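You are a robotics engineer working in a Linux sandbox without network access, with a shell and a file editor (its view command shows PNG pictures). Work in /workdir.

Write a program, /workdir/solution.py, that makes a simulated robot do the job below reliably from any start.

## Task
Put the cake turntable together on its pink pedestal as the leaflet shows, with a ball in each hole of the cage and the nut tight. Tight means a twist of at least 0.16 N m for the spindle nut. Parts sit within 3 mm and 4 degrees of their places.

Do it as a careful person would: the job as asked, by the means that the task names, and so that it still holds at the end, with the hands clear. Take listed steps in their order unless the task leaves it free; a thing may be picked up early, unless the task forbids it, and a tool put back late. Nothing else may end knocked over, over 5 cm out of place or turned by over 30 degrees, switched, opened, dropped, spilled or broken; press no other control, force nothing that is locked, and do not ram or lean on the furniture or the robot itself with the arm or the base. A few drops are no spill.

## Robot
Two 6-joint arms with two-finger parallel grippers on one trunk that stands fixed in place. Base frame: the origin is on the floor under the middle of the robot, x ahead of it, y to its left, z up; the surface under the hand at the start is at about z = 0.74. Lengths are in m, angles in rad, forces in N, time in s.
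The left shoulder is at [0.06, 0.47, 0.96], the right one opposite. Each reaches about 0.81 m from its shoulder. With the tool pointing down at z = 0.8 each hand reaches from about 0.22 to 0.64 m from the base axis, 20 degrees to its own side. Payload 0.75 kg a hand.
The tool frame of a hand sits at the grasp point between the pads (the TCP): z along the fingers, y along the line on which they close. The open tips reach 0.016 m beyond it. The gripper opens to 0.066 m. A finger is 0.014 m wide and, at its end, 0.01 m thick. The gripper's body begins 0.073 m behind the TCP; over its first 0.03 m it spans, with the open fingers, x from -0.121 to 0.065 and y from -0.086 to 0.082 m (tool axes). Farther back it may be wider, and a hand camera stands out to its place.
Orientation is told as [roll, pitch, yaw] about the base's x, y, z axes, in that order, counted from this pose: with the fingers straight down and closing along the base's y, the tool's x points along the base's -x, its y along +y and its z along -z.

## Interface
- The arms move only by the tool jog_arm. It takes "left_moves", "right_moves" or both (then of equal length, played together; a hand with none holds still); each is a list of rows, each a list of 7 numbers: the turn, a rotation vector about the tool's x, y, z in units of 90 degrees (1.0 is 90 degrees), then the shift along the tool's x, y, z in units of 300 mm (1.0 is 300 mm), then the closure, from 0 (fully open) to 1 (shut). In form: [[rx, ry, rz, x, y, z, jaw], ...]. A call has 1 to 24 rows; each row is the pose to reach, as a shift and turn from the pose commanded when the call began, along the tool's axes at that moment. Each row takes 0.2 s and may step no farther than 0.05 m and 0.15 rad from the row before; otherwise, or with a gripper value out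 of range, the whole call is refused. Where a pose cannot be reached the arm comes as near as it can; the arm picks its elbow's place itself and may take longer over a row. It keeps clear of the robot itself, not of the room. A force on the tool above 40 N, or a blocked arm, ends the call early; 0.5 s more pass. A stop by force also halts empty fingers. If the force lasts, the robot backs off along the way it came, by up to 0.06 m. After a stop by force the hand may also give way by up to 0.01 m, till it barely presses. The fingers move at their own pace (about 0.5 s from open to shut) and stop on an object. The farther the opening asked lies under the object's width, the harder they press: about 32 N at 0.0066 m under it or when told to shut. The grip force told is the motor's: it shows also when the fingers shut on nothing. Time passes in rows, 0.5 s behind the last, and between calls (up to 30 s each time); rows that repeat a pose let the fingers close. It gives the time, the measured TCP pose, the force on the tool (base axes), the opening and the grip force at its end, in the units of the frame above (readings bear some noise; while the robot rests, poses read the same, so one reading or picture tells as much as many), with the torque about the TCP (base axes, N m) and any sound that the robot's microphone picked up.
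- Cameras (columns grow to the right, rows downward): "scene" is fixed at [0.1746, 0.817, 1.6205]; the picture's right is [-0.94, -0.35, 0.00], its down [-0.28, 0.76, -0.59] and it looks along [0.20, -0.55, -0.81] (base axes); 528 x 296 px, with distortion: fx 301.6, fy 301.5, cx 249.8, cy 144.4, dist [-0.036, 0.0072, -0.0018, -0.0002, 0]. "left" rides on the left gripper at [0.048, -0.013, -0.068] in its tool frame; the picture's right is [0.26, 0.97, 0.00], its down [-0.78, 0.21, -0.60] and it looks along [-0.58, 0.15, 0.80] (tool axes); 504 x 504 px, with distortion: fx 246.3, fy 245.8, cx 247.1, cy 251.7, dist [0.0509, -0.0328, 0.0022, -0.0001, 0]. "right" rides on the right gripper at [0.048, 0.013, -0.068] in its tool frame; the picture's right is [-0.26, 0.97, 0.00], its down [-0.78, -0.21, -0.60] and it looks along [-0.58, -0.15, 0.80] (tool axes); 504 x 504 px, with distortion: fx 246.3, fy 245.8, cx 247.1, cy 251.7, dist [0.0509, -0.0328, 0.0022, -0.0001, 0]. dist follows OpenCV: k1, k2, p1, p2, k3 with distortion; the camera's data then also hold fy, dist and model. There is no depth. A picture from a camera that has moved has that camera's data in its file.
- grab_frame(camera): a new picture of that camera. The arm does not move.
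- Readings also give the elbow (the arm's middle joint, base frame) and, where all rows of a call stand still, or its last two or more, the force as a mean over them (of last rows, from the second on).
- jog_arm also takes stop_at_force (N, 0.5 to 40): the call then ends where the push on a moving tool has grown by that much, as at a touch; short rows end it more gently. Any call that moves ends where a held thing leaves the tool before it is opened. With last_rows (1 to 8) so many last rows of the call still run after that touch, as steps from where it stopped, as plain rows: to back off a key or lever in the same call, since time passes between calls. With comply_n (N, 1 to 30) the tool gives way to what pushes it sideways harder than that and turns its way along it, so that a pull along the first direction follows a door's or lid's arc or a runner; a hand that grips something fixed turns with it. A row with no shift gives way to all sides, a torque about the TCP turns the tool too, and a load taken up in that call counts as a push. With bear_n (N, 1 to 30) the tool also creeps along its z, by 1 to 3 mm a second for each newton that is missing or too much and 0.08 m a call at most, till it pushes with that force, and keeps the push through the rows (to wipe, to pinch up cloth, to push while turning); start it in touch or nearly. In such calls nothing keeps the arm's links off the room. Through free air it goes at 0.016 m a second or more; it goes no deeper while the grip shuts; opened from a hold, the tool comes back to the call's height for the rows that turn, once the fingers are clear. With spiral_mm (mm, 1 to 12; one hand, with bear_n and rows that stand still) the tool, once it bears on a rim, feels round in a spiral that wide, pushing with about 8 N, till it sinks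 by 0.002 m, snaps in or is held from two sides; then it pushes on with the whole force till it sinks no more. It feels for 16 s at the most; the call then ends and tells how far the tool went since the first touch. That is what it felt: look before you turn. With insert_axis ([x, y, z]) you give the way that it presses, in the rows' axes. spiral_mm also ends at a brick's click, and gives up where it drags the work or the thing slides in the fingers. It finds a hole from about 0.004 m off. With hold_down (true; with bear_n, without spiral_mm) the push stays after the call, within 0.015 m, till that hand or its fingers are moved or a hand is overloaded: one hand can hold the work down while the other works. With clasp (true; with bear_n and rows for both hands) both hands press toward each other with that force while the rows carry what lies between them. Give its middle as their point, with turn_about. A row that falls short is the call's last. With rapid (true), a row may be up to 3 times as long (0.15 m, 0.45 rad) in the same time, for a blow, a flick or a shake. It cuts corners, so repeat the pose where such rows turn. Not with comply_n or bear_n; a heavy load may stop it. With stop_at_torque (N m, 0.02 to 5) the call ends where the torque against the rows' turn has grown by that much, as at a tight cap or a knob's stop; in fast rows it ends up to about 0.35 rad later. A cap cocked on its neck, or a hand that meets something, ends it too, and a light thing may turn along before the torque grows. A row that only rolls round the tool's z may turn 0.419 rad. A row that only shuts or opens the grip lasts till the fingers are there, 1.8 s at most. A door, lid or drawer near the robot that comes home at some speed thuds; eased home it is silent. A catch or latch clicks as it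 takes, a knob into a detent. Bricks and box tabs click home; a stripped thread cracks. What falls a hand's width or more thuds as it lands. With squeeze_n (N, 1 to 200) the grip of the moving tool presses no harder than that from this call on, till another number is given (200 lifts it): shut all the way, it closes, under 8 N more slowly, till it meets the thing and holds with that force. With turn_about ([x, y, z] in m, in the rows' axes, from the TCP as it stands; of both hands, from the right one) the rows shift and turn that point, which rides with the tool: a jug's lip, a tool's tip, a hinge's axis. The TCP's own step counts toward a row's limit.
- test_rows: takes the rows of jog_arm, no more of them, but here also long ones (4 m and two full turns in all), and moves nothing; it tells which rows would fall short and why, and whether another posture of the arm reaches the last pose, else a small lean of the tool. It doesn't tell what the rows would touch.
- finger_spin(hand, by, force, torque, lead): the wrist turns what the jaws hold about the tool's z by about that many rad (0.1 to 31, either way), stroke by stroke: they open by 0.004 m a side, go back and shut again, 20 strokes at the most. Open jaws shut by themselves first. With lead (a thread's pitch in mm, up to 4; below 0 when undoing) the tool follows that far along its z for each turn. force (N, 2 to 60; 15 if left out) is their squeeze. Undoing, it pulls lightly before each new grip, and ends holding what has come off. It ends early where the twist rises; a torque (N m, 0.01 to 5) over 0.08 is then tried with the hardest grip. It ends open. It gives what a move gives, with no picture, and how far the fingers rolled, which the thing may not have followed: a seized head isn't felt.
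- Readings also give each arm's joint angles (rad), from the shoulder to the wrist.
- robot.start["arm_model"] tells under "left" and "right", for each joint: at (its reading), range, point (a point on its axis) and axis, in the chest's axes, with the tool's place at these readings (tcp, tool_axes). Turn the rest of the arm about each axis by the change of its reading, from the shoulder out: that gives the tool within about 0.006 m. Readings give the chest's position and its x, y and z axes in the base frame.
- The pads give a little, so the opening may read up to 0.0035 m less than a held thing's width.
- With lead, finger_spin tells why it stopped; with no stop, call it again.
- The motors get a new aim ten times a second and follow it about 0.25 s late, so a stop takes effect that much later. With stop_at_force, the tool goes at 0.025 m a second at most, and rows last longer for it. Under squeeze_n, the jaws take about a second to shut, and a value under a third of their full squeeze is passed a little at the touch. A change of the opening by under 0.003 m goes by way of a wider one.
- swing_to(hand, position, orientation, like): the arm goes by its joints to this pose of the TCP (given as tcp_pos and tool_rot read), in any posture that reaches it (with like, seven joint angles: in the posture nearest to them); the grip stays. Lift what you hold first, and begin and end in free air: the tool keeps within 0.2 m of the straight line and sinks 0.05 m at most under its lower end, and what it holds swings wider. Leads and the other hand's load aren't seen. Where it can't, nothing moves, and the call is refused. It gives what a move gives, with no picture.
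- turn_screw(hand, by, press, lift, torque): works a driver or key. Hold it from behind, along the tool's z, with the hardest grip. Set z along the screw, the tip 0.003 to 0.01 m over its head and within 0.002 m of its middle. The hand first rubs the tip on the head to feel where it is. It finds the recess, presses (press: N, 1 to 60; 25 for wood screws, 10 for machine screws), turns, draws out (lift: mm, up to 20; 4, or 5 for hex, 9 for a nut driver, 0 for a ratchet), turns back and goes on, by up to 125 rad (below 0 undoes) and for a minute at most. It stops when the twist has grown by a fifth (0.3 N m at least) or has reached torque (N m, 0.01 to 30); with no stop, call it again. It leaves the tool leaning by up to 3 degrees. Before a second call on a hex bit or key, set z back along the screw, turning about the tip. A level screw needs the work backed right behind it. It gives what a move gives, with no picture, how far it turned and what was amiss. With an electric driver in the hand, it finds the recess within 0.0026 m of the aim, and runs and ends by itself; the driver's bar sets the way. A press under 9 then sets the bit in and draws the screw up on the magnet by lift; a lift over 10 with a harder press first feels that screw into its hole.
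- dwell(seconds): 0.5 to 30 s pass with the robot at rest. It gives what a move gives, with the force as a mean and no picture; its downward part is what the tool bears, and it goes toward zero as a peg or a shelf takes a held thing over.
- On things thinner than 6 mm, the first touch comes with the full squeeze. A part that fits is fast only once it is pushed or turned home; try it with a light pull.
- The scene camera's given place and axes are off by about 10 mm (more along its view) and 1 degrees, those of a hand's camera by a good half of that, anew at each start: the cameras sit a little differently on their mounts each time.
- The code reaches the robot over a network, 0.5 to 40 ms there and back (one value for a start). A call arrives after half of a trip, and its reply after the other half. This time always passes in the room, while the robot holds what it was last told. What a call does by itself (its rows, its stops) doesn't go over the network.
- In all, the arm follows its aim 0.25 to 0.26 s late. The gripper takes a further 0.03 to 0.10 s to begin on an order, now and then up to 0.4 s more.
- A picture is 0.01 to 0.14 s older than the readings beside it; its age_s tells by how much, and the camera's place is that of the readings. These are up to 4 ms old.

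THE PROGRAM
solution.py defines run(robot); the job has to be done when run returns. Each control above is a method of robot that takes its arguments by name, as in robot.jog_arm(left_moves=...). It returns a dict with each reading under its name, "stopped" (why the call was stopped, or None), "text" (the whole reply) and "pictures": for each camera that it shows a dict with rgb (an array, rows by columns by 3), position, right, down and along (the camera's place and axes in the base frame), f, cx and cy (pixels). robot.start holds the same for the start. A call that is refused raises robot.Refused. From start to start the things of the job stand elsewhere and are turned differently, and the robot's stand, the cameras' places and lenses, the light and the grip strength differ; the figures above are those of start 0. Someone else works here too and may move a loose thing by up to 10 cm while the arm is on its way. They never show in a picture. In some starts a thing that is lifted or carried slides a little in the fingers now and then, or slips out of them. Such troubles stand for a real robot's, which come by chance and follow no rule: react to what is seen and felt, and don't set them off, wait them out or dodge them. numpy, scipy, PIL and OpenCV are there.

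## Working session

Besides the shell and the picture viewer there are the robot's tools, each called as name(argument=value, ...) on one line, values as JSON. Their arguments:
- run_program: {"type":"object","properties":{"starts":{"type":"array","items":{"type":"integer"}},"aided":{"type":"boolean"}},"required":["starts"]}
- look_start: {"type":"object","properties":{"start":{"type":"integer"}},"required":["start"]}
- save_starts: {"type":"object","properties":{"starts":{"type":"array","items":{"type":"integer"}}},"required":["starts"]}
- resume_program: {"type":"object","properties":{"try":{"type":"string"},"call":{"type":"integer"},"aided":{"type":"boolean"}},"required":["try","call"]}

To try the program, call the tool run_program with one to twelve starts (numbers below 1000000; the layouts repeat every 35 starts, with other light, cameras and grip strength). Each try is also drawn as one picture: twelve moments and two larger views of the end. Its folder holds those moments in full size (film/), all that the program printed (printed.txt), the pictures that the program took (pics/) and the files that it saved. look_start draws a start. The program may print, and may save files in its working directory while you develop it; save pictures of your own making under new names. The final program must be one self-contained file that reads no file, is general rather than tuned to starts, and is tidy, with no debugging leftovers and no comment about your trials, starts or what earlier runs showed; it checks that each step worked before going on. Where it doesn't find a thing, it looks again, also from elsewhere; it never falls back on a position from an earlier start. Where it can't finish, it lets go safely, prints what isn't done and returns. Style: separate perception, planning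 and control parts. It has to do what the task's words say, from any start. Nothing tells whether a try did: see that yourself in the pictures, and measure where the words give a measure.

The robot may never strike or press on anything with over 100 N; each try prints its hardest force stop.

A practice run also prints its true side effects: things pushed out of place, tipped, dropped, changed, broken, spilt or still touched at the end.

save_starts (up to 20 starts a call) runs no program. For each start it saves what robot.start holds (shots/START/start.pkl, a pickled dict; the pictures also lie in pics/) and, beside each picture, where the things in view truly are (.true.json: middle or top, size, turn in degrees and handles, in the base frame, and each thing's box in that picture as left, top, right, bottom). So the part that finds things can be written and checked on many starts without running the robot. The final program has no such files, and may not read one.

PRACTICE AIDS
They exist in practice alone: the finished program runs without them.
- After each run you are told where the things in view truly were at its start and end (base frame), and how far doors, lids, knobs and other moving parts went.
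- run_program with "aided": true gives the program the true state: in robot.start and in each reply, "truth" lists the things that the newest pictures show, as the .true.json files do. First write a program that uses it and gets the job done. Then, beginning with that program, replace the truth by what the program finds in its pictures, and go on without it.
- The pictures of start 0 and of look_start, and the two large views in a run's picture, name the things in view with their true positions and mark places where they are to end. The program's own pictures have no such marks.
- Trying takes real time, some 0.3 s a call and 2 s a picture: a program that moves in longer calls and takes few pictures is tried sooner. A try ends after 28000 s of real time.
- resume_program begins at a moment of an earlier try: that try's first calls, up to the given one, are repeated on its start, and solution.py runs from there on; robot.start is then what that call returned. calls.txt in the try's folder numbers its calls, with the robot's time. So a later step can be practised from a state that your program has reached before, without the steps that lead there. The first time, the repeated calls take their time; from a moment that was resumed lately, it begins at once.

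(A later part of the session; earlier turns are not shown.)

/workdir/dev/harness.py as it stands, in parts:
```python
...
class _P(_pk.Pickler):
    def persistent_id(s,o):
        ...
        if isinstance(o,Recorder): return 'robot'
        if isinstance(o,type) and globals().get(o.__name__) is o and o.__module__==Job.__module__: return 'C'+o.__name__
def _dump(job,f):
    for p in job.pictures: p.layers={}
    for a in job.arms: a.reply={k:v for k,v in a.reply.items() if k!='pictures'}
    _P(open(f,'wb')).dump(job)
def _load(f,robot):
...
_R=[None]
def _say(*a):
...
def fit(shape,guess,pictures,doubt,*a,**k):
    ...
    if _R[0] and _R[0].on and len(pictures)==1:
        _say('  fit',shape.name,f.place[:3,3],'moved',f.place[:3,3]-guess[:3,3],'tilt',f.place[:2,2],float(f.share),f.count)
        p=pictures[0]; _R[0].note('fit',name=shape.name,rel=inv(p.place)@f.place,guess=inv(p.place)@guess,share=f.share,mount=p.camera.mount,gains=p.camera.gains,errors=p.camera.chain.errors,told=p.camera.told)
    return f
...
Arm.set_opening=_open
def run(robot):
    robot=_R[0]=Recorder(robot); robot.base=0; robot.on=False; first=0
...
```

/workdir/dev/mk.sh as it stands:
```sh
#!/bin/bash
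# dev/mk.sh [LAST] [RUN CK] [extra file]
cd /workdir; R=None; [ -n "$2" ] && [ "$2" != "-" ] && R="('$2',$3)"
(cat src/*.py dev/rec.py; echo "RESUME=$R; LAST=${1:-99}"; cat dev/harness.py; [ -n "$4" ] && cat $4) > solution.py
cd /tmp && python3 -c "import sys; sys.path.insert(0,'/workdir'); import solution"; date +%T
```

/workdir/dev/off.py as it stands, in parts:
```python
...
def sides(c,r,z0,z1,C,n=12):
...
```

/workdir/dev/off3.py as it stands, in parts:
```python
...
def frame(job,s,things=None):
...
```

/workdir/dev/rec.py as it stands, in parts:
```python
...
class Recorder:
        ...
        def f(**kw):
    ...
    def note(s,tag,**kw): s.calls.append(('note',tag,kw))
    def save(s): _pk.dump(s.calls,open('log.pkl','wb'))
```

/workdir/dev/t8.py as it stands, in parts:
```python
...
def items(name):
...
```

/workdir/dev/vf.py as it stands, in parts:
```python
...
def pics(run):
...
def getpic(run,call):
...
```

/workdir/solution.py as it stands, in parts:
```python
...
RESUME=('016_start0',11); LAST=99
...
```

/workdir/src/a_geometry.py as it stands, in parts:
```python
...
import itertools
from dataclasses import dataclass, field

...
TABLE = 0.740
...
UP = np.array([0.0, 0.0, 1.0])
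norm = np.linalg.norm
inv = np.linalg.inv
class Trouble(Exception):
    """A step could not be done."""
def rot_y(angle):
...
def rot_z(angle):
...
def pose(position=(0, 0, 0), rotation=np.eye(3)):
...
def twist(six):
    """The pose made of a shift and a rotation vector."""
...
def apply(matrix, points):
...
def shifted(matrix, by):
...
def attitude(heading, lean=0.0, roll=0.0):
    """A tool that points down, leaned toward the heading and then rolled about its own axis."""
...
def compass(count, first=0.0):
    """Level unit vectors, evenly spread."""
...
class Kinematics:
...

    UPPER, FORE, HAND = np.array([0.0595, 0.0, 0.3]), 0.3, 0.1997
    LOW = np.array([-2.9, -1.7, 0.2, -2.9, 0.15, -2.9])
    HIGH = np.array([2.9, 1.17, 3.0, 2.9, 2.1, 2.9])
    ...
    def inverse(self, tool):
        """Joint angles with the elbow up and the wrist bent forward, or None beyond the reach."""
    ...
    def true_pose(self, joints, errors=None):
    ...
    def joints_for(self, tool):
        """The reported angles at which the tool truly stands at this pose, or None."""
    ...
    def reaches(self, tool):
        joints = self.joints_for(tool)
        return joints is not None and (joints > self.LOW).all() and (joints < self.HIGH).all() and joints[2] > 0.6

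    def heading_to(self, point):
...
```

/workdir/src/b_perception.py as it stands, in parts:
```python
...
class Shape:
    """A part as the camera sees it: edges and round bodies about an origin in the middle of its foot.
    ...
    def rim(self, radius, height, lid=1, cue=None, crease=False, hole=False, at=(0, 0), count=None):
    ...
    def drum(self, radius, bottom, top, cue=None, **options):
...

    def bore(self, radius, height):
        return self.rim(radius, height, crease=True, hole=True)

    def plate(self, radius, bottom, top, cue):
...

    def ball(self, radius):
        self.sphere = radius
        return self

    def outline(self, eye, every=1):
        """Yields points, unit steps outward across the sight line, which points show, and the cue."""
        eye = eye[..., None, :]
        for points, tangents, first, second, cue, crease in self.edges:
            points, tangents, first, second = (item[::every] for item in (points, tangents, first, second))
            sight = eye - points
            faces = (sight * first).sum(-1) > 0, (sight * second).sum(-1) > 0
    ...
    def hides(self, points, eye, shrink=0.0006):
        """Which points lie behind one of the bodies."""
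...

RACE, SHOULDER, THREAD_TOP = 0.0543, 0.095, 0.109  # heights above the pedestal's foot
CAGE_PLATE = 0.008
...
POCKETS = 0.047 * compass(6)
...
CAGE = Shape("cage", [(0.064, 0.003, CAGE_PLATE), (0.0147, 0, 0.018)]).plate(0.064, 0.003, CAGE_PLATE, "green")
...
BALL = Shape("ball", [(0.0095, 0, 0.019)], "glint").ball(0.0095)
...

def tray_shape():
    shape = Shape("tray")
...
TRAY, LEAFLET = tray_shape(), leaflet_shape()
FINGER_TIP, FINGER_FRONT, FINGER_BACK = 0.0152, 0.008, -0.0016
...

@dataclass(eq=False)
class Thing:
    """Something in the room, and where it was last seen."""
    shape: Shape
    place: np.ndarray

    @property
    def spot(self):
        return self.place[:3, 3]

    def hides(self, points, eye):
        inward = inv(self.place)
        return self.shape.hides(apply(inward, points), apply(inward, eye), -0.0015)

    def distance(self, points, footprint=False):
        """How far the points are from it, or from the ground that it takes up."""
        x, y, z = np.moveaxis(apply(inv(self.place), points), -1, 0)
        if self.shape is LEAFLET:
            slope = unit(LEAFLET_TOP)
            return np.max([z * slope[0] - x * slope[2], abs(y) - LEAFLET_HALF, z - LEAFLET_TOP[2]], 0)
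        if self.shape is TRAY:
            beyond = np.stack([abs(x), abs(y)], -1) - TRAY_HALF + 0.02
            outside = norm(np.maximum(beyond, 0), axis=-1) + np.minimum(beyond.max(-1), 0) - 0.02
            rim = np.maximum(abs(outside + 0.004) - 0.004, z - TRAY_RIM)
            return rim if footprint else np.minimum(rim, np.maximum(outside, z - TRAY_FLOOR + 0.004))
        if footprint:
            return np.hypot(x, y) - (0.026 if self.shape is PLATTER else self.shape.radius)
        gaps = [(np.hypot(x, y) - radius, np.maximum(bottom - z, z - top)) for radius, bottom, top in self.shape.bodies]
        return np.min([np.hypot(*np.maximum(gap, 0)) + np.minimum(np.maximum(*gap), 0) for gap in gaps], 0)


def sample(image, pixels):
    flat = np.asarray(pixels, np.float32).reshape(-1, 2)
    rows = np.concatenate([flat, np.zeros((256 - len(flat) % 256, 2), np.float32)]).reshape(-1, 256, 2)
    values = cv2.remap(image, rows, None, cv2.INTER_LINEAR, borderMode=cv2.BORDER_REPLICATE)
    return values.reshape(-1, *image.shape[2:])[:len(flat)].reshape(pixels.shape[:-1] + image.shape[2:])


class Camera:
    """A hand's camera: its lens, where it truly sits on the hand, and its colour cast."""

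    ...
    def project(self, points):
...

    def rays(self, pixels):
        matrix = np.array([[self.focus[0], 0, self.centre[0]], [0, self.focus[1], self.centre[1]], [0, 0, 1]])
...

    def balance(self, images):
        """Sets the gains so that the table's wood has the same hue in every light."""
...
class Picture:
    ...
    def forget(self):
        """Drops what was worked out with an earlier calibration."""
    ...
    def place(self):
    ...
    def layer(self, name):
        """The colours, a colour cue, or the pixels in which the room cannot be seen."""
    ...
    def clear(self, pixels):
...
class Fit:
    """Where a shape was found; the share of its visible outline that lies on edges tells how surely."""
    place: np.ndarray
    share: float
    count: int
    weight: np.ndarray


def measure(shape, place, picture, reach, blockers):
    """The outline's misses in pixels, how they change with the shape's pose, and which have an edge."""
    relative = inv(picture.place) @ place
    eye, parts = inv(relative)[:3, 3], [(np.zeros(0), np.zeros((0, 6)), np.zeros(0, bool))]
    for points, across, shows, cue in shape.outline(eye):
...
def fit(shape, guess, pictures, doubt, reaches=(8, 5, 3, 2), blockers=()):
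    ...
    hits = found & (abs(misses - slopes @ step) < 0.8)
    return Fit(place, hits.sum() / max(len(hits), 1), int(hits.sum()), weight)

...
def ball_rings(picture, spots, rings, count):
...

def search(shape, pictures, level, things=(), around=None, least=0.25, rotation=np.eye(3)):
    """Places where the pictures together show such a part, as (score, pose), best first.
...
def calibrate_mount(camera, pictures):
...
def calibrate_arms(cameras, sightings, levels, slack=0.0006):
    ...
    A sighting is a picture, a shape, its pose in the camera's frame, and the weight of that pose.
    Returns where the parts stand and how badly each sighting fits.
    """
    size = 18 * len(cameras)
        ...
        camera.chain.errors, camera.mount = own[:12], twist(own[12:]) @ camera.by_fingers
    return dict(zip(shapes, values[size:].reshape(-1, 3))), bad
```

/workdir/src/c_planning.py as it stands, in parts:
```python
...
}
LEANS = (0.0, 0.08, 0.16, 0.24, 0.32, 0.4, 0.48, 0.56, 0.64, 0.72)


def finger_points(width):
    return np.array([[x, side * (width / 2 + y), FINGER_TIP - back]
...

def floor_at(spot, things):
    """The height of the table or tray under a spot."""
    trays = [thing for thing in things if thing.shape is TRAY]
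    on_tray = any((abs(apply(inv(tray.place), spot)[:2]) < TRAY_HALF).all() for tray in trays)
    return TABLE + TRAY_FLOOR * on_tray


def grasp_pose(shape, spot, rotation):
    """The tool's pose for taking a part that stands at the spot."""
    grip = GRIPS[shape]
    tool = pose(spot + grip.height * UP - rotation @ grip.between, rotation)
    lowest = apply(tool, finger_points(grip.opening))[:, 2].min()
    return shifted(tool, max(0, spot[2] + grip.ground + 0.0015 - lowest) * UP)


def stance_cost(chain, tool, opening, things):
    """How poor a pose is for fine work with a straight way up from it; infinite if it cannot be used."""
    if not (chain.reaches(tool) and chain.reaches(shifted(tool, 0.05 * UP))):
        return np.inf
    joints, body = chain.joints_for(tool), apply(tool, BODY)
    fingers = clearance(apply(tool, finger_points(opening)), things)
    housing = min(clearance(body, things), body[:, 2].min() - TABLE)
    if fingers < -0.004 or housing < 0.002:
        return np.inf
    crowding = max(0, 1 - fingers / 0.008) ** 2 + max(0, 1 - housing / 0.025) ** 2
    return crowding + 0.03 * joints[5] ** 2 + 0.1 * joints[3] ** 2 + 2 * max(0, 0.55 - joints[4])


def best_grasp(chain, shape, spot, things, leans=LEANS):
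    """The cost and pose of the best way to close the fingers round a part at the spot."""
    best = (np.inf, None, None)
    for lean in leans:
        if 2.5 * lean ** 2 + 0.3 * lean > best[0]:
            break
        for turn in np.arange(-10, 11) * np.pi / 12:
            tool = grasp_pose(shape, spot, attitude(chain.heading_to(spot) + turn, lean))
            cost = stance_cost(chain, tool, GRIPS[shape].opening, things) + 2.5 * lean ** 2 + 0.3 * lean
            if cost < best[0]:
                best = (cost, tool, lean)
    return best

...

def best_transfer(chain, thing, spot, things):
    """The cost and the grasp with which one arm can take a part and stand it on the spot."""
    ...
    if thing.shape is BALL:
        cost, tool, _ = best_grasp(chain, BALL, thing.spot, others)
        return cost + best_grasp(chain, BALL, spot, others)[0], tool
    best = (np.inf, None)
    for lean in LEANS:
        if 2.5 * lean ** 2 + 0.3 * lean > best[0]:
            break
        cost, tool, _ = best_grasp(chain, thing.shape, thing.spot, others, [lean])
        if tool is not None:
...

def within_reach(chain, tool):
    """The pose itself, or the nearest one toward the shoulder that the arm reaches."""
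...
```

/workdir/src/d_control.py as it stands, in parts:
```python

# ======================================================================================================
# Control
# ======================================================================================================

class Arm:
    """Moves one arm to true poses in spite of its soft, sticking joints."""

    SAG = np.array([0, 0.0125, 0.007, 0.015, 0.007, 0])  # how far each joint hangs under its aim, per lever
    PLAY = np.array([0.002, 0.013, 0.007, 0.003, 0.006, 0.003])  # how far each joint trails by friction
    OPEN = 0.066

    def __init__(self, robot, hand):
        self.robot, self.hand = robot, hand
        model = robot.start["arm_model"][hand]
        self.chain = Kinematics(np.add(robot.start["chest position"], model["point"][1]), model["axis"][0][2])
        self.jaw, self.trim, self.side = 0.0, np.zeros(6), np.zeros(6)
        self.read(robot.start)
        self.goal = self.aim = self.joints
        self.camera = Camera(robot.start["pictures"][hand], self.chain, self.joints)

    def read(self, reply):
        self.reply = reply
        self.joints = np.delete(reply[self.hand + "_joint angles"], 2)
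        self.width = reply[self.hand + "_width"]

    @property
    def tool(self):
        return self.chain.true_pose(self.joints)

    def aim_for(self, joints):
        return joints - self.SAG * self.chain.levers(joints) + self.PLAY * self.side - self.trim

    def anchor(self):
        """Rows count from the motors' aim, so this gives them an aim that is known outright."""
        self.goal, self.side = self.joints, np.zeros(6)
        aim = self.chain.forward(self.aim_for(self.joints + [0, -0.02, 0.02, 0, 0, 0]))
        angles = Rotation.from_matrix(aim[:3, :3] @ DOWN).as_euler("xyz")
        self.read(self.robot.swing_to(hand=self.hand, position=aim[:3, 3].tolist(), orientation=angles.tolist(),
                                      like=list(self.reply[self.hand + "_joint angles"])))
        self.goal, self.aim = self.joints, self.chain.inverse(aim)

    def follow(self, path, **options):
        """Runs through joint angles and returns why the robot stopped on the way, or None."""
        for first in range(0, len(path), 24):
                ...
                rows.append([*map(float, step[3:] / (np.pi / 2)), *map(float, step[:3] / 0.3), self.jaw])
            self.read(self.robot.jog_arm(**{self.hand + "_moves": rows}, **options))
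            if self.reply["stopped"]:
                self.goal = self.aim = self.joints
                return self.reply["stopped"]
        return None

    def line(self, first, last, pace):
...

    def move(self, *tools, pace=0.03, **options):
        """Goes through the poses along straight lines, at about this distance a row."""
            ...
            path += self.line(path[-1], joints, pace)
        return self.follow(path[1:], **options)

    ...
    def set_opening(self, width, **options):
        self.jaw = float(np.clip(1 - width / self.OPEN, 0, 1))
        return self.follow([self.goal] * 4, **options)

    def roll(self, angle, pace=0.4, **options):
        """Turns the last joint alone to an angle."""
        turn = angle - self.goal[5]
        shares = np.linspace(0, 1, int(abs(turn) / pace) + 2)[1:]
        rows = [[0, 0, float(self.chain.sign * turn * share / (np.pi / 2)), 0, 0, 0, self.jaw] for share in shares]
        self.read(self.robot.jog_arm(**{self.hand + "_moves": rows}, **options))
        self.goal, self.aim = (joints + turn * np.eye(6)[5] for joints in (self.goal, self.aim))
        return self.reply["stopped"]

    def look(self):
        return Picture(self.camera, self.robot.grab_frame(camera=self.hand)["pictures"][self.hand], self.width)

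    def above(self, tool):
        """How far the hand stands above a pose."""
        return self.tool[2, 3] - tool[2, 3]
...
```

View /workdir/view/a.png

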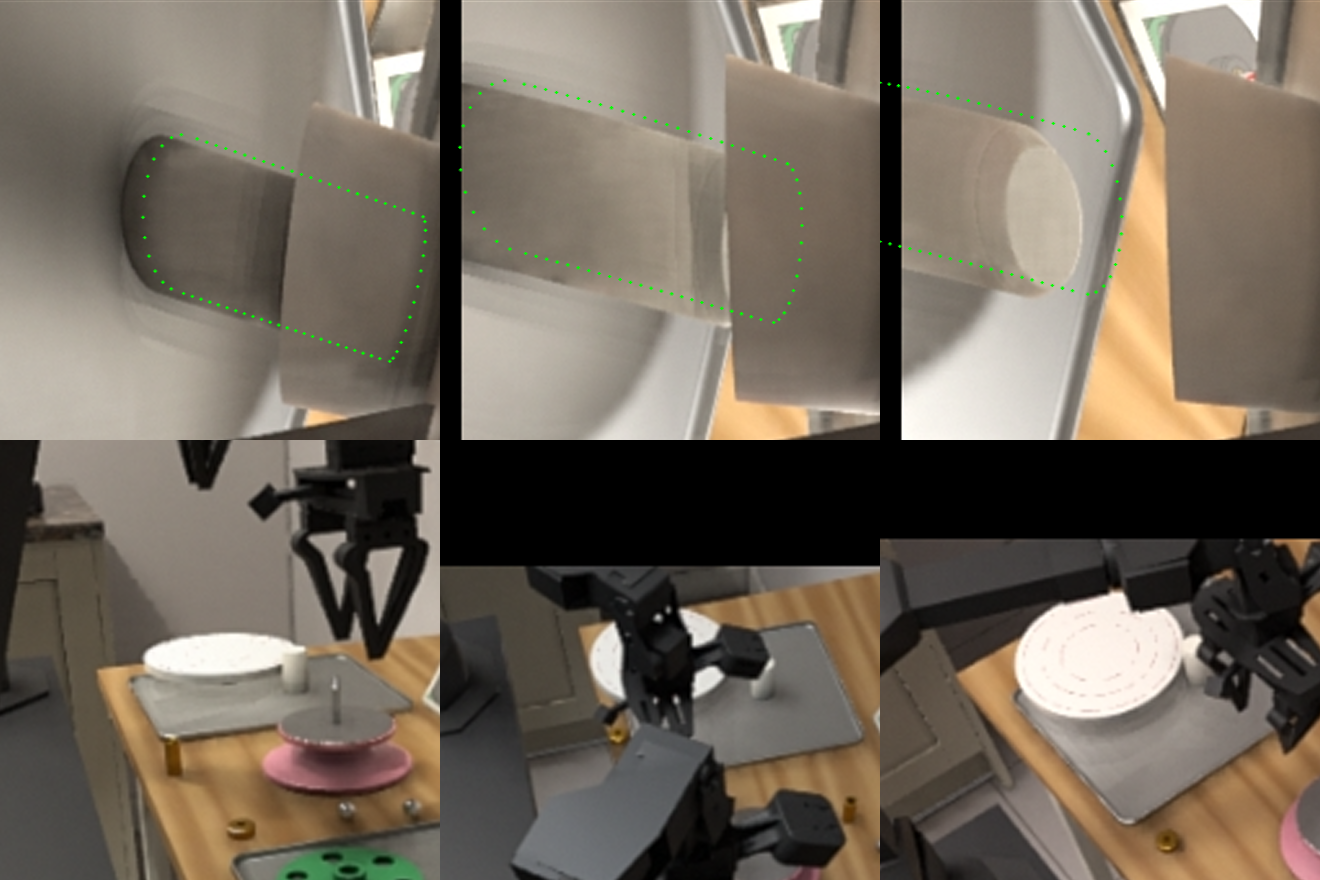

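```bash
cd /workdir/dev; export OMP_NUM_THREADS=1 OPENBLAS_NUM_THREADS=1; grep -n "STEP\|turn\|fit cage" ../runs/015_start0/dev.txt ../runs/016_start0/dev.txt | cut -c1-130 | head -50; python3 -c "
from vf import *
for r in ('015_start0','016_start0'):
    O=pics(r); print(r,[(c,[f['name'][:3] for f in e['fits']]) for c,e in O.items()])"
```

```text
../runs/015_start0/dev.txt:1:98 STEP 3
../runs/015_start0/dev.txt:3:100   fit cage [342.7, 261.9, 796.7] moved [-1.1, 0.9, 2.6] tilt [-3.1, 1.3] 1.0 84
../runs/015_start0/dev.txt:4:100 turn 0.768
../runs/015_start0/dev.txt:14:111 turn 0.768
../runs/015_start0/dev.txt:21:118 STEP 4
../runs/015_start0/dev.txt:31:129 turn 0.82
../runs/015_start0/dev.txt:38:136 STEP 5
../runs/015_start0/dev.txt:64:167 turn 0.82
../runs/015_start0/dev.txt:71:174 STEP 6
../runs/016_start0/dev.txt:1:174 STEP 6
../runs/016_start0/dev.txt:31:209 turn 0.838
../runs/016_start0/dev.txt:38:216 STEP 7
../runs/016_start0/dev.txt:62:247 turn 0.838
../runs/016_start0/dev.txt:69:254 STEP 8
../runs/016_start0/dev.txt:96:286 turn 0.768
../runs/016_start0/dev.txt:103:293 STEP 9
../runs/016_start0/dev.txt:146:336 STEP 10
015_start0 [(100, ['cag']), (102, []), (104, []), (111, ['bal']), (115, []), (118, []), (120, []), (122, []), (129, ['bal']), (133, []), (136, []), (138, []), (140, []), (148, ['bal']), (158, []), (160, []), (167, ['bal']), (171, []), (174, []), (176, []), (178, []), (186, ['bal']), (196, []), (198, [])]
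016_start0 [(176, []), (178, []), (185, ['bal']), (195, []), (197, []), (209, ['bal']), (213, []), (216, []), (219, []), (221, []), (229, ['bal']), (239, []), (241, []), (247, ['bal']), (251, []), (254, []), (256, []), (258, []), (265, ['bal']), (275, []), (277, []), (286, ['bal']), (290, []), (293, []), (295, ['dis']), (297, ['dis']), (306, ['dis']), (313, ['dis']), (315, ['dis']), (321, ['dis']), (323, ['dis']), (329, []), (336, []), (338, ['nut']), (340, ['nut']), (346, ['nut']), (348, ['nut']), (351, []), (353, [])]
```

```bash
cd /workdir/dev; export OMP_NUM_THREADS=1 OPENBLAS_NUM_THREADS=1; SZ=400 NC=3 python3 vf.py 015_start0:100:360:-.8:260:250 015_start0:118:360:-.8:260:250 015_start0:167:360:-.8:260:250 016_start0:216:360:-.8:260:250 016_start0:254:360:-.8:260:250 016_start0:293:360:-.8:260:250
```

```text
(no output)
```

View /workdir/view/a.png

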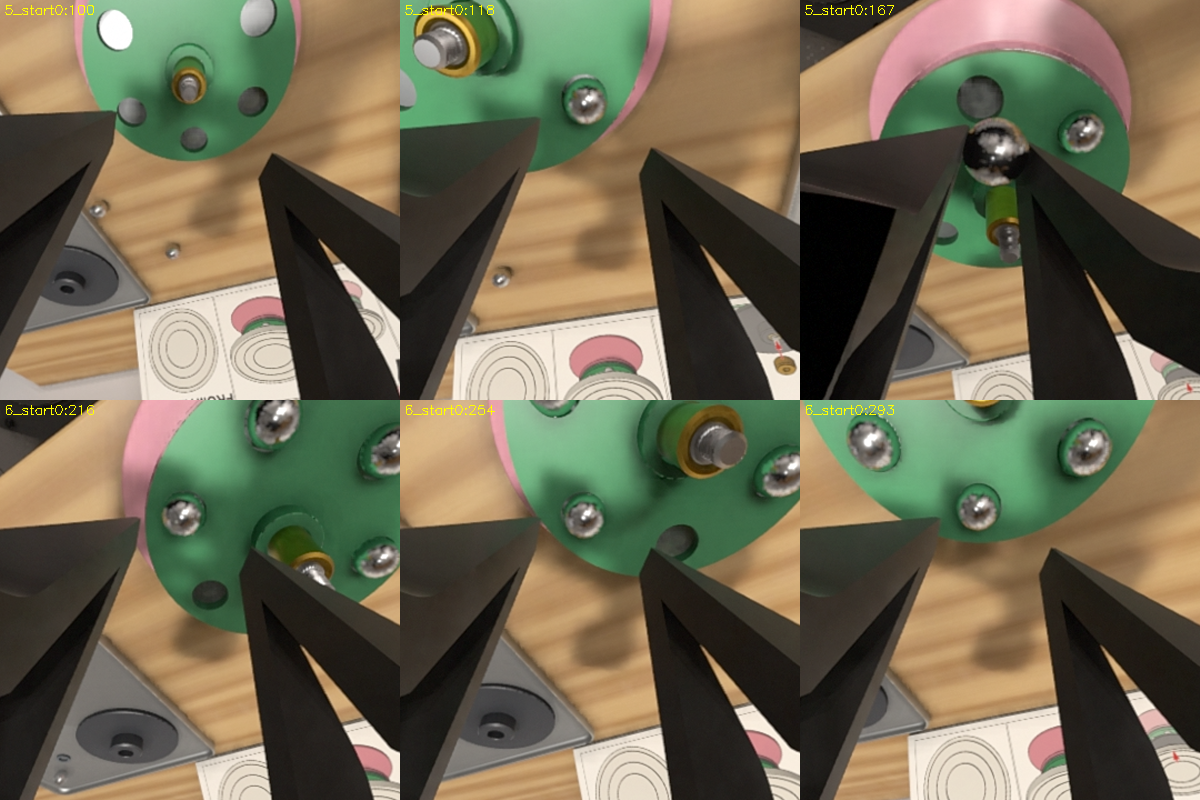

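```bash
cd /workdir/dev; export OMP_NUM_THREADS=1 OPENBLAS_NUM_THREADS=1; cat > t20.py <<'E'
from t8 import *
def pocket_turn(picture, spot, blockers):
    angles = np.arange(360) * np.pi / 180
    points = spot + 0.047 * compass(360) + 0.007 * UP
    pixels = picture.camera.project(apply(inv(picture.place), points))
    shows = picture.clear(pixels)
    for b in blockers: shows &= ~b.hides(points + 0.003 * UP, picture.place[:3, 3])
    green = sample(picture.layer("green"), pixels)[shows]
    turns = angles[:60]
    holes = abs((angles[shows] - turns[:, None] + np.pi / 6) % (np.pi / 3) - np.pi / 6) < 0.2
    score = -(holes * (green - green.mean())).sum(1) / np.sqrt(holes.sum(1) + 1)
    return turns[score.argmax()],score.max()
def rough(picture,spots):
    pixels=ball_rings(picture,spots-.002*UP,(.15,.3,.45,.6),16).reshape(len(spots),-1,2)
    light=np.log(picture.layer('colour').mean(-1)+8)
    out=[]
    for px_ in pixels:
        if not picture.clear(px_).all(): out.append(-1); continue
        v=sample(light,px_); g=sample(picture.layer('green'),px_); 
        c=sample(picture.layer('colour'),px_); keep=c[:,1]<1.15*np.maximum(c[:,0],c[:,2])
        if keep.sum()<25: out.append(-2); continue
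        A=np.c_[px_-px_.mean(0),np.ones(len(v))][keep]; r=v[keep]-A@np.linalg.lstsq(A,v[keep],rcond=None)[0]
        out.append(round(float(np.median(abs(r))),3))
    return out
for r,cs in (('015_start0',(100,111,118,129,136,167,174)),('016_start0',(209,216,247,254,286,293))):
    for c in cs:
        p=getpic(r,c); f=fit(CAGE,pose([.3427,.2619,.7943]),[p],[.003,.003,.001,.01,.01,1e-4])
        t,s=pocket_turn(p,f.place[:3,3],[]); spots=apply(pose(f.place[:3,3],rot_z(t)),POCKETS)
        print(c,f.place[:3,3].round(4),round(f.share,2),f.count,round(t,2),round(s,1),rough(p,spots),np.round(ball_likeness(BALL,p,spots,np.eye(3))[0],2))
E
python3 t20.py
```

```text
100 [0.34 0.26 0.79] 0.95 99 0.77 5.3 [0.052, 0.033, 0.0, 0.0, 0.056, 0.028] [0.   0.01 0.   0.   0.44 0.  ]
111 [0.34 0.26 0.79] 0.71 37 0.77 3.8 [0.057, -1, -1, -1, 0.058, -1] [0.   0.18 0.   0.05 0.01 0.  ]
118 [0.34 0.26 0.79] 0.86 48 0.75 3.5 [0.275, 0.0, -1, -1, 0.047, -1] [0.54 0.24 0.   0.11 0.1  0.  ]
129 [0.34 0.26 0.79] 0.85 60 0.77 3.5 [0.238, 0.03, 0.046, 0.053, -1, -1] [0.14 0.28 0.43 0.   0.   0.  ]
136 [0.34 0.26 0.79] 0.83 73 0.84 4.4 [0.254, 0.27, 0.019, -1, -1, -1] [0.34 0.59 0.64 0.07 0.   0.  ]
167 [0.34 0.26 0.79] 0.69 60 0.84 4.5 [-1, 0.241, 0.046, -1, -1, -1] [0.   0.59 0.   0.   0.   0.  ]
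174 [0.34 0.26 0.79] 0.74 75 0.84 4.3 [-1, 0.261, 0.297, -1, 0.032, 0.122] [0.   0.59 0.66 0.   0.   0.01]
209 [0.34 0.26 0.79] 0.74 73 0.75 3.0 [0.156, 0.261, 0.242, 0.069, -1, -1] [0.2  0.33 0.33 0.   0.06 0.  ]
216 [0.34 0.26 0.79] 0.8 84 0.84 4.6 [0.197, 0.249, 0.374, 0.277, 0.057, -1] [0.32 0.49 0.69 0.46 0.   0.  ]
247 [0.34 0.26 0.79] 0.82 49 0.86 4.8 [0.267, -1, -1, 0.363, 0.033, 0.056] [0.4  0.12 0.   0.8  0.   0.  ]
254 [0.34 0.26 0.79] 0.86 63 0.8 4.4 [0.306, -1, -1, 0.287, 0.265, -1] [0.46 0.15 0.   0.75 0.52 0.  ]
286 [0.34 0.26 0.79] 0.86 49 0.79 5.0 [0.32, -1, -1, -1, 0.31, 0.036] [0.42 0.   0.   0.   0.81 0.05]
293 [0.34 0.26 0.79] 0.83 54 0.66 4.5 [0.239, -1, -1, -1, 0.344, 0.204] [0.44 0.   0.   0.   0.74 0.34]
```

```bash
cd /workdir/dev; export OMP_NUM_THREADS=1 OPENBLAS_NUM_THREADS=1; cat > t21.py <<'E'
from t8 import *
def mk(r,R):
    s=Shape("cage", CAGE.bodies).plate(0.064, 0.003, CAGE_PLATE, "green")
    for p in R*compass(6): s.rim(r,CAGE_PLATE,crease=True,hole=True,at=p[:2])
    return s
P=[getpic('015_start0',c) for c in (100,111,129,167)]
for r in (.0098,.0101,.0104,.0107,.011):
    print(r,[sum(fit(mk(r,R),pose([.3427,.2619,.7943],rot_z(.8)),[p],[.003,.003,.001,.01,.01,.08]).count for p in P) for R in (.046,.0465,.047,.0475,.048)])
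for r,cs in (('015_start0',(100,111,118,129,136,167,174)),('016_start0',(209,216,247,254,286,293))):
    for c in cs:
        p=getpic(r,c); F=[fit(mk(.0104,.047),pose([.3427,.2619,.7943],rot_z(.8+t)),[p],[.003,.003,.001,.01,.01,.08]) for t in np.arange(-3,4)*.15]
        f=max(F,key=lambda f:f.count); print(c,(f.place[:3,3]*1e3).round(1),round(np.arctan2(f.place[1,0],f.place[0,0]),3),round(f.share,2),[g.count for g in F])
E
python3 t21.py; python3 truth.py | cut -c1-24 | awk '{printf "%s %s; ",$1,$4}'
```

```text
0.0098 [370, 436, 460, 411, 340]
0.0101 [356, 444, 493, 438, 351]
0.0104 [342, 377, 418, 403, 362]
0.0107 [341, 358, 346, 353, 352]
0.011 [337, 329, 328, 331, 338]
100 [342.7 261.9 794. ] 0.77 0.9 [96, 98, 177, 180, 103, 96, 98]
111 [342.2 261.7 794.7] 0.77 0.62 [36, 32, 36, 59, 32, 31, 30]
118 [342.5 260.1 794.9] 0.751 0.7 [40, 45, 51, 69, 37, 42, 37]
129 [342.4 260.9 794.6] 0.756 0.61 [76, 71, 80, 89, 77, 79, 71]
136 [342.8 260.2 794.4] 0.842 0.67 [80, 77, 90, 116, 113, 82, 97]
167 [343.1 260.3 794.5] 0.836 0.71 [61, 71, 74, 90, 94, 64, 66]
174 [342.2 261.2 794.7] 0.837 0.72 [72, 75, 85, 118, 100, 82, 77]
209 [342.3 261.2 794.6] 0.92 0.62 [82, 81, 87, 99, 100, 76, 80]
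216 [342.1 261.6 794.5] 0.837 0.67 [93, 94, 103, 128, 109, 95, 95]
247 [341.9 261.3 794.4] 0.843 0.62 [41, 46, 55, 77, 50, 45, 48]
254 [343.  260.4 794.3] 0.812 0.73 [63, 66, 72, 98, 73, 64, 62]
286 [343.  260.2 794.2] 0.808 0.77 [48, 58, 60, 80, 56, 59, 53]
293 [342.5 260.3 794.4] 0.703 0.8 [60, 70, 86, 63, 60, 66, 59]
0 35/78; 1 39/82; 2 42/90; 3 47/88; 4 33/82; 5 54/79; 6 52/75; 7 54/69; 8 43/71; 9 45/85; 10 51/70; 11 43/81; 12 50/72; 13 53/84; 14 38/83; 15 46/86; 16 48/79; 17 50/62; 18 50/78; 19 46/82; 20 58/76; 21 57/84; 22 36/81; 23 45/78; 24 39/76; 25 49/82; 26 37/81; 27 44/93; 28 48/60; 29 48/70; 30 47/69; 31 42/85; 32 47/85; 33 53/74; 34 46/88; 
```

```bash
cd /workdir; mkdir -p old; cp -r src old/src_ctx3; python3 - <<'E'
import re
p='src/a_geometry.py'; s=open(p).read()
s=s.replace("from dataclasses import dataclass, field","from dataclasses import dataclass")
s=s.replace(" and joints[2] > 0.6","").replace("LOW = np.array([-2.9, -1.7, 0.2, -2.9, 0.15, -2.9])","LOW = np.array([-2.9, -1.7, 0.42, -2.9, 0.15, -2.9])")
open(p,'w').write(s)

p='src/b_perception.py'; s=open(p).read()
s=s.replace('''    def bore(self, radius, height):
        return self.rim(radius, height, crease=True, hole=True)
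''','''    def bore(self, radius, height, at=(0, 0)):
        return self.rim(radius, height, crease=True, hole=True, at=at)
''')
s=s.replace('''    def ball(self, radius):
        self.sphere = radius
        return self
''','''    def ball(self, radius):
        self.sphere = radius
        return self

    def add(self, other, lift=0.0):
        """Takes in the edges of another part that stands higher by the lift."""
        self.edges += [(points + lift * UP, *rest) for points, *rest in other.edges]
        self.walls += [(radius, bottom + lift, top + lift, cue) for radius, bottom, top, cue in other.walls]
        return self
''')
a=s.index("RACE, SHOULDER, THREAD_TOP"); b=s.index("def tray_shape")
s=s[:a]+'''# Heights above the pedestal's foot.
RACE, DISC_SEAT, PLATTER_SEAT, HUB_TOP, SHOULDER = 0.0543, 0.0733, 0.0786, 0.0943, 0.095
NUT_SEAT, NUT_START, THREAD_TOP = 0.0975, 0.1057, 0.109
PITCH = 0.00125
CAGE_PLATE, POCKETS = 0.008, 0.047 * compass(6)
SKIRT, SOCKET_DEPTH, RIM = 0.025, 0.034, np.array([-0.11, 0.0, 0.032])
TRAY_FLOOR, TRAY_RIM, TRAY_HALF, POST_SPOT = 0.004, 0.012, np.array([0.17, 0.14]), np.array([0.045, 0.0, 0.004])
LEAFLET_HALF, LEAFLET_TOP = 0.21, np.array([0.193, 0.0, 0.265])
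WORK_AREA = np.array([[0.2, -0.55], [0.78, 0.95]])

BASE = Shape("base").rim(0.085, 0.0078, cue="pink", crease=True)
PEDESTAL = Shape("pedestal", [(0.085, 0, 0.0078), (0.0645, 0.047, RACE), (0.005, RACE, THREAD_TOP)])
PEDESTAL.add(BASE).rim(0.06425, RACE, cue="grey", crease=True)
BUSH = Shape("bush", [(0.009, 0, 0.041)], "brass").drum(0.009, 0.0005, 0.0402, "yellow")
CAGE = Shape("cage", [(0.064, 0.003, CAGE_PLATE), (0.0147, 0, 0.018)]).plate(0.064, 0.003, CAGE_PLATE, "green")
CAGE_HOLES = Shape("holes", CAGE.bodies).add(CAGE)
for pocket in POCKETS:
    CAGE_HOLES.bore(0.0101, CAGE_PLATE, pocket[:2])
CAGE.bore(0.0095, 0.018)
BALL = Shape("ball", [(0.0095, 0, 0.019)], "glint").ball(0.0095)
DISC = Shape("disc", [(0.064, 0, 0.0053), (0.02, 0.0053, 0.021)]).drum(0.064, 0, 0.0053, "dark").bore(0.0094, 0.021)
NUT = Shape("nut", [(0.014, 0, 0.0115), (0.0122, 0.0115, 0.013)], "brass").drum(0.0137, 0.001, 0.0114, "yellow")
NUT.bore(0.0042, 0.013)
PLATTER = Shape("platter", [(0.0343, 0, SKIRT), (0.11, SKIRT, 0.039)]).rim(0.11, 0.039, cue="white", crease=True)
PLATTER_SIDE = Shape("platter's side", [(0.0343, 0, SOCKET_DEPTH), (0.11, SOCKET_DEPTH, 0.039)])
PLATTER_SIDE.rim(0.11, 0.039, crease=True, count=300).rim(0.11, SKIRT, -1, crease=True, count=300)
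PLATTER_SIDE.rim(0.0343, 0, -1, crease=True).walls.append((0.0343, 0, SKIRT, None))
POST = Shape("post", [(0.02, 0, 0.06)])


'''+s[b:]
s=s.replace('''    """Something in the room, and where it was last seen."""
    shape: Shape
    place: np.ndarray
''','''    """Something in the room, where it was last seen, and whether it is built into the turntable."""
    shape: Shape
    place: np.ndarray
    fitted: bool = False
''')
s=s.replace("(0.026 if self.shape is PLATTER else self.shape.radius)","self.shape.bodies[0][0]")
a=s.index("    def rays(self"); b=s.index("    def balance(")
s=s[:a]+s[b:]
s=s.replace('''def search(shape,''','''def roughness(picture, spot):
    """How mottled a pocket looks: a ball mirrors the room, the bare race is plain. None if it is hidden."""
    pixels = ball_rings(picture, spot[None] - 0.002 * UP, (0.15, 0.3, 0.45, 0.6), 16).reshape(-1, 2)
    colours = sample(picture.layer("colour"), pixels)
    steel = colours[:, 1] < 1.15 * np.maximum(colours[:, 0], colours[:, 2])
    if not picture.clear(pixels).all() or steel.sum() < 25:
        return None
    light, plane = np.log(colours[steel].mean(1) + 8), np.c_[pixels - pixels.mean(0), np.ones(len(pixels))][steel]
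    return np.median(abs(light - plane @ np.linalg.lstsq(plane, light, rcond=None)[0]))


def search(shape,''')
s+='''

def floor_at(spot, things):
    """The height of the table or tray under a spot."""
    trays = [thing for thing in things if thing.shape is TRAY]
    on_tray = any((abs(apply(inv(tray.place), spot)[:2]) < TRAY_HALF).all() for tray in trays)
    return TABLE + TRAY_FLOOR * on_tray


def fit_held(shape, held, picture):
    """A part's pose between the fingers, or None if the picture does not show it there."""
    if shape is PLATTER:
        pinch = pose(RIM)
        guesses = [held @ pinch @ pose(rotation=rot_y(droop) @ rot_z(swing)) @ inv(pinch) @ pose(rotation=rot_z(-swing))
                   for droop in np.arange(-2, 3) * 0.07 for swing in (-0.08, 0, 0.08)]
        shape, doubt = PLATTER_SIDE, [0.005] * 3 + [0.06, 0.06, 1e-4]
    else:
        guesses, doubt = [held], [0.002] * 3 + ([1e-4] * 3 if shape is BALL else [0.06, 0.06, 1e-4])
    found = max((fit(shape, picture.tool @ guess, [picture], doubt, (12, 8, 5, 3, 2, 2)) for guess in guesses),
                key=lambda option: option.count)
    return inv(picture.tool) @ found.place if found.share > 0.45 else None


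class Room:
    """The things on the table, as the pictures have shown them."""

    LANDMARKS = {PEDESTAL: (TABLE, 0.0003), CAGE: (TABLE + TRAY_FLOOR, 0.002), DISC: (TABLE + TRAY_FLOOR, 0.002),
                 PLATTER: (TABLE + 0.017, 0.02)}  # the height of each one's foot, and how sure that is
    LIKENESS = {BALL: 0.42, BUSH: 0.5, NUT: 0.5}  # the least score that makes a spot worth a visit

    def __init__(self):
        self.things, self.sightings, self.false_spots = [], [], []
        self.filled = [False] * len(POCKETS)

    def loose(self, shape):
        return [thing for thing in self.things if thing.shape is shape and not thing.fitted]

    def built_in(self, shape):
        return next((thing for thing in self.things if thing.shape is shape and thing.fitted), None)

    def besides(self, *things):
        return [thing for thing in self.things if thing not in things]

    def on_axis(self, height):
        return self.built_in(PEDESTAL).spot + height * UP

    def pocket(self, index):
        return apply(self.built_in(CAGE).place, POCKETS[index])

    def note_landmarks(self, pictures):
        for picture, (shape, (level, _)) in itertools.product(pictures, self.LANDMARKS.items()):
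            found = sight(shape, picture, level)
            if found:
                self.sightings.append((picture, shape, inv(picture.place) @ found.place, found.weight))

    def sighted(self, shape):
        """Roughly where a landmark has been seen, or None."""
        spots = [(picture.place @ seen)[:3, 3] for picture, other, seen, _ in self.sightings if other is shape]
        return np.median(spots, 0) if spots else None

    def furnish(self, cameras, pictures):
        """Calibrates the arms on the landmarks, then finds all the rest in the pictures."""
        spots = calibrate_arms(cameras, self.sightings, self.LANDMARKS)
        self.things = [Thing(shape, pose(spot), shape is PEDESTAL) for shape, spot in spots.items()]
        for picture in pictures:
            picture.forget()
        for shape, count, around in ((LEAFLET, 1, (np.array([0.7, 0.2]), np.array([0.2, 0.4]))), (TRAY, 2, None)):
            for _, guess in search(shape, pictures, TABLE, around=around, least=0.45)[:count]:
                found = fit(shape, guess, pictures, [0.01, 0.01, 1e-4, 1e-4, 1e-4, 0.05], blockers=self.things)
                self.things.append(Thing(shape, found.place))
        for shape in (PLATTER, DISC, CAGE, BUSH, NUT):
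            if not self.loose(shape):
                self.find(shape, pictures)
        for tray, platter in itertools.product(self.loose(TRAY), self.loose(PLATTER)):
            if norm(tray.spot - platter.spot) < 0.2:
                self.things.append(Thing(POST, tray.place @ pose(POST_SPOT)))
        self.find(BALL, pictures, most=len(POCKETS))

    def find(self, shape, pictures, around=None, most=1):
        """Searches the pictures for loose parts of a kind; True if it adds any."""
        others = [thing for thing in self.things if not (shape is PLATTER and thing.shape is POST)]
        levels = (TABLE + 0.002, TABLE + 0.03) if shape is PLATTER else (TABLE + 0.002,)
        least, options = self.LIKENESS.get(shape, 0.4), []
        for score, place in (option for level in levels for option in search(shape, pictures, level, others, around, least)):
            options.append((score - 0.1 * sum(norm(place[:3, 3] - spot) < 0.01 for spot in self.false_spots), place))
        best = [place for score, place in sorted(options, key=lambda option: -option[0])[:most] if score > least]
        for place in best:
            if shape.radius > 0.03:
                place = fit(shape, place, pictures, [0.006, 0.006, 0.004, 0.02, 0.02, 1e-4], blockers=others).place
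            else:
                place[2, 3] = floor_at(place[:3, 3], self.things)
            self.things.append(Thing(shape, place))
        return bool(best)

    def refit(self, thing, picture, height_doubt=0.001):
        """Measures a part anew from close by; False if it is not there."""
        shape, place = thing.shape, thing.place
        if shape.radius < 0.03 and not thing.fitted:
            spots = search(shape, [picture], thing.spot[2], around=(thing.spot, 0.012), least=0.45)
            if not spots:
                return False
            place = spots[0][1]
        if shape is not BALL:
            doubt = [0.003, 0.003, height_doubt, 10 * height_doubt, 10 * height_doubt, 1e-4]
            reaches = (5, 3, 2, 2) if shape.radius < 0.03 else (12, 8, 5, 3, 2, 2)
            found = fit(shape, place, [picture], doubt, reaches, self.besides(thing))
            if found.share < 0.45 or found.count < 10:
                return False
            place = found.place
        thing.place = place
        return True

    def stack_shape(self):
        """The turntable as far as it is built: its base and the topmost wide part show best."""
        stack = [(thing.shape, thing.spot[2] - self.on_axis(0)[2]) for thing in self.things
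                 if thing.fitted and thing.shape is not BALL]
        shape = Shape("turntable", [(radius, bottom + lift, top + lift)
                                    for part, lift in stack for radius, bottom, top in part.bodies])
        part, lift = max((item for item in stack if item[0].radius > 0.03), key=lambda item: item[1])
        return shape.add(part) if part is PEDESTAL else shape.add(BASE).add(part, lift)

    def move_stack(self, spot):
        shift = spot - self.on_axis(0)
        for thing in self.things:
            if thing.fitted:
                thing.place = shifted(thing.place, shift)

    def refit_stack(self, picture, blockers=()):
        """Measures the turntable anew if enough of it shows; False if it is plainly not where it was."""
        others = [thing for thing in self.things if not thing.fitted or thing.shape is BALL] + list(blockers)
        found = fit(self.stack_shape(), pose(self.on_axis(0)), [picture], [0.003, 0.003, 0.0015, 0.01, 0.01, 1e-4],
                    (12, 8, 5, 3, 2, 2), others)
        if found.count >= 20 and found.share > 0.45:
            self.move_stack(apply(found.place, HUB_TOP * UP) - HUB_TOP * UP)
        return found.share > 0.25 or found.visible < 30

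    def find_stack(self, pictures):
        shape = self.stack_shape()
        for _, guess in search(shape, pictures, TABLE, around=(self.on_axis(0), 0.15), least=0.3)[:1]:
            self.move_stack(fit(shape, guess, pictures, [0.006, 0.006, 0.001, 0.005, 0.005, 1e-4]).place[:3, 3])

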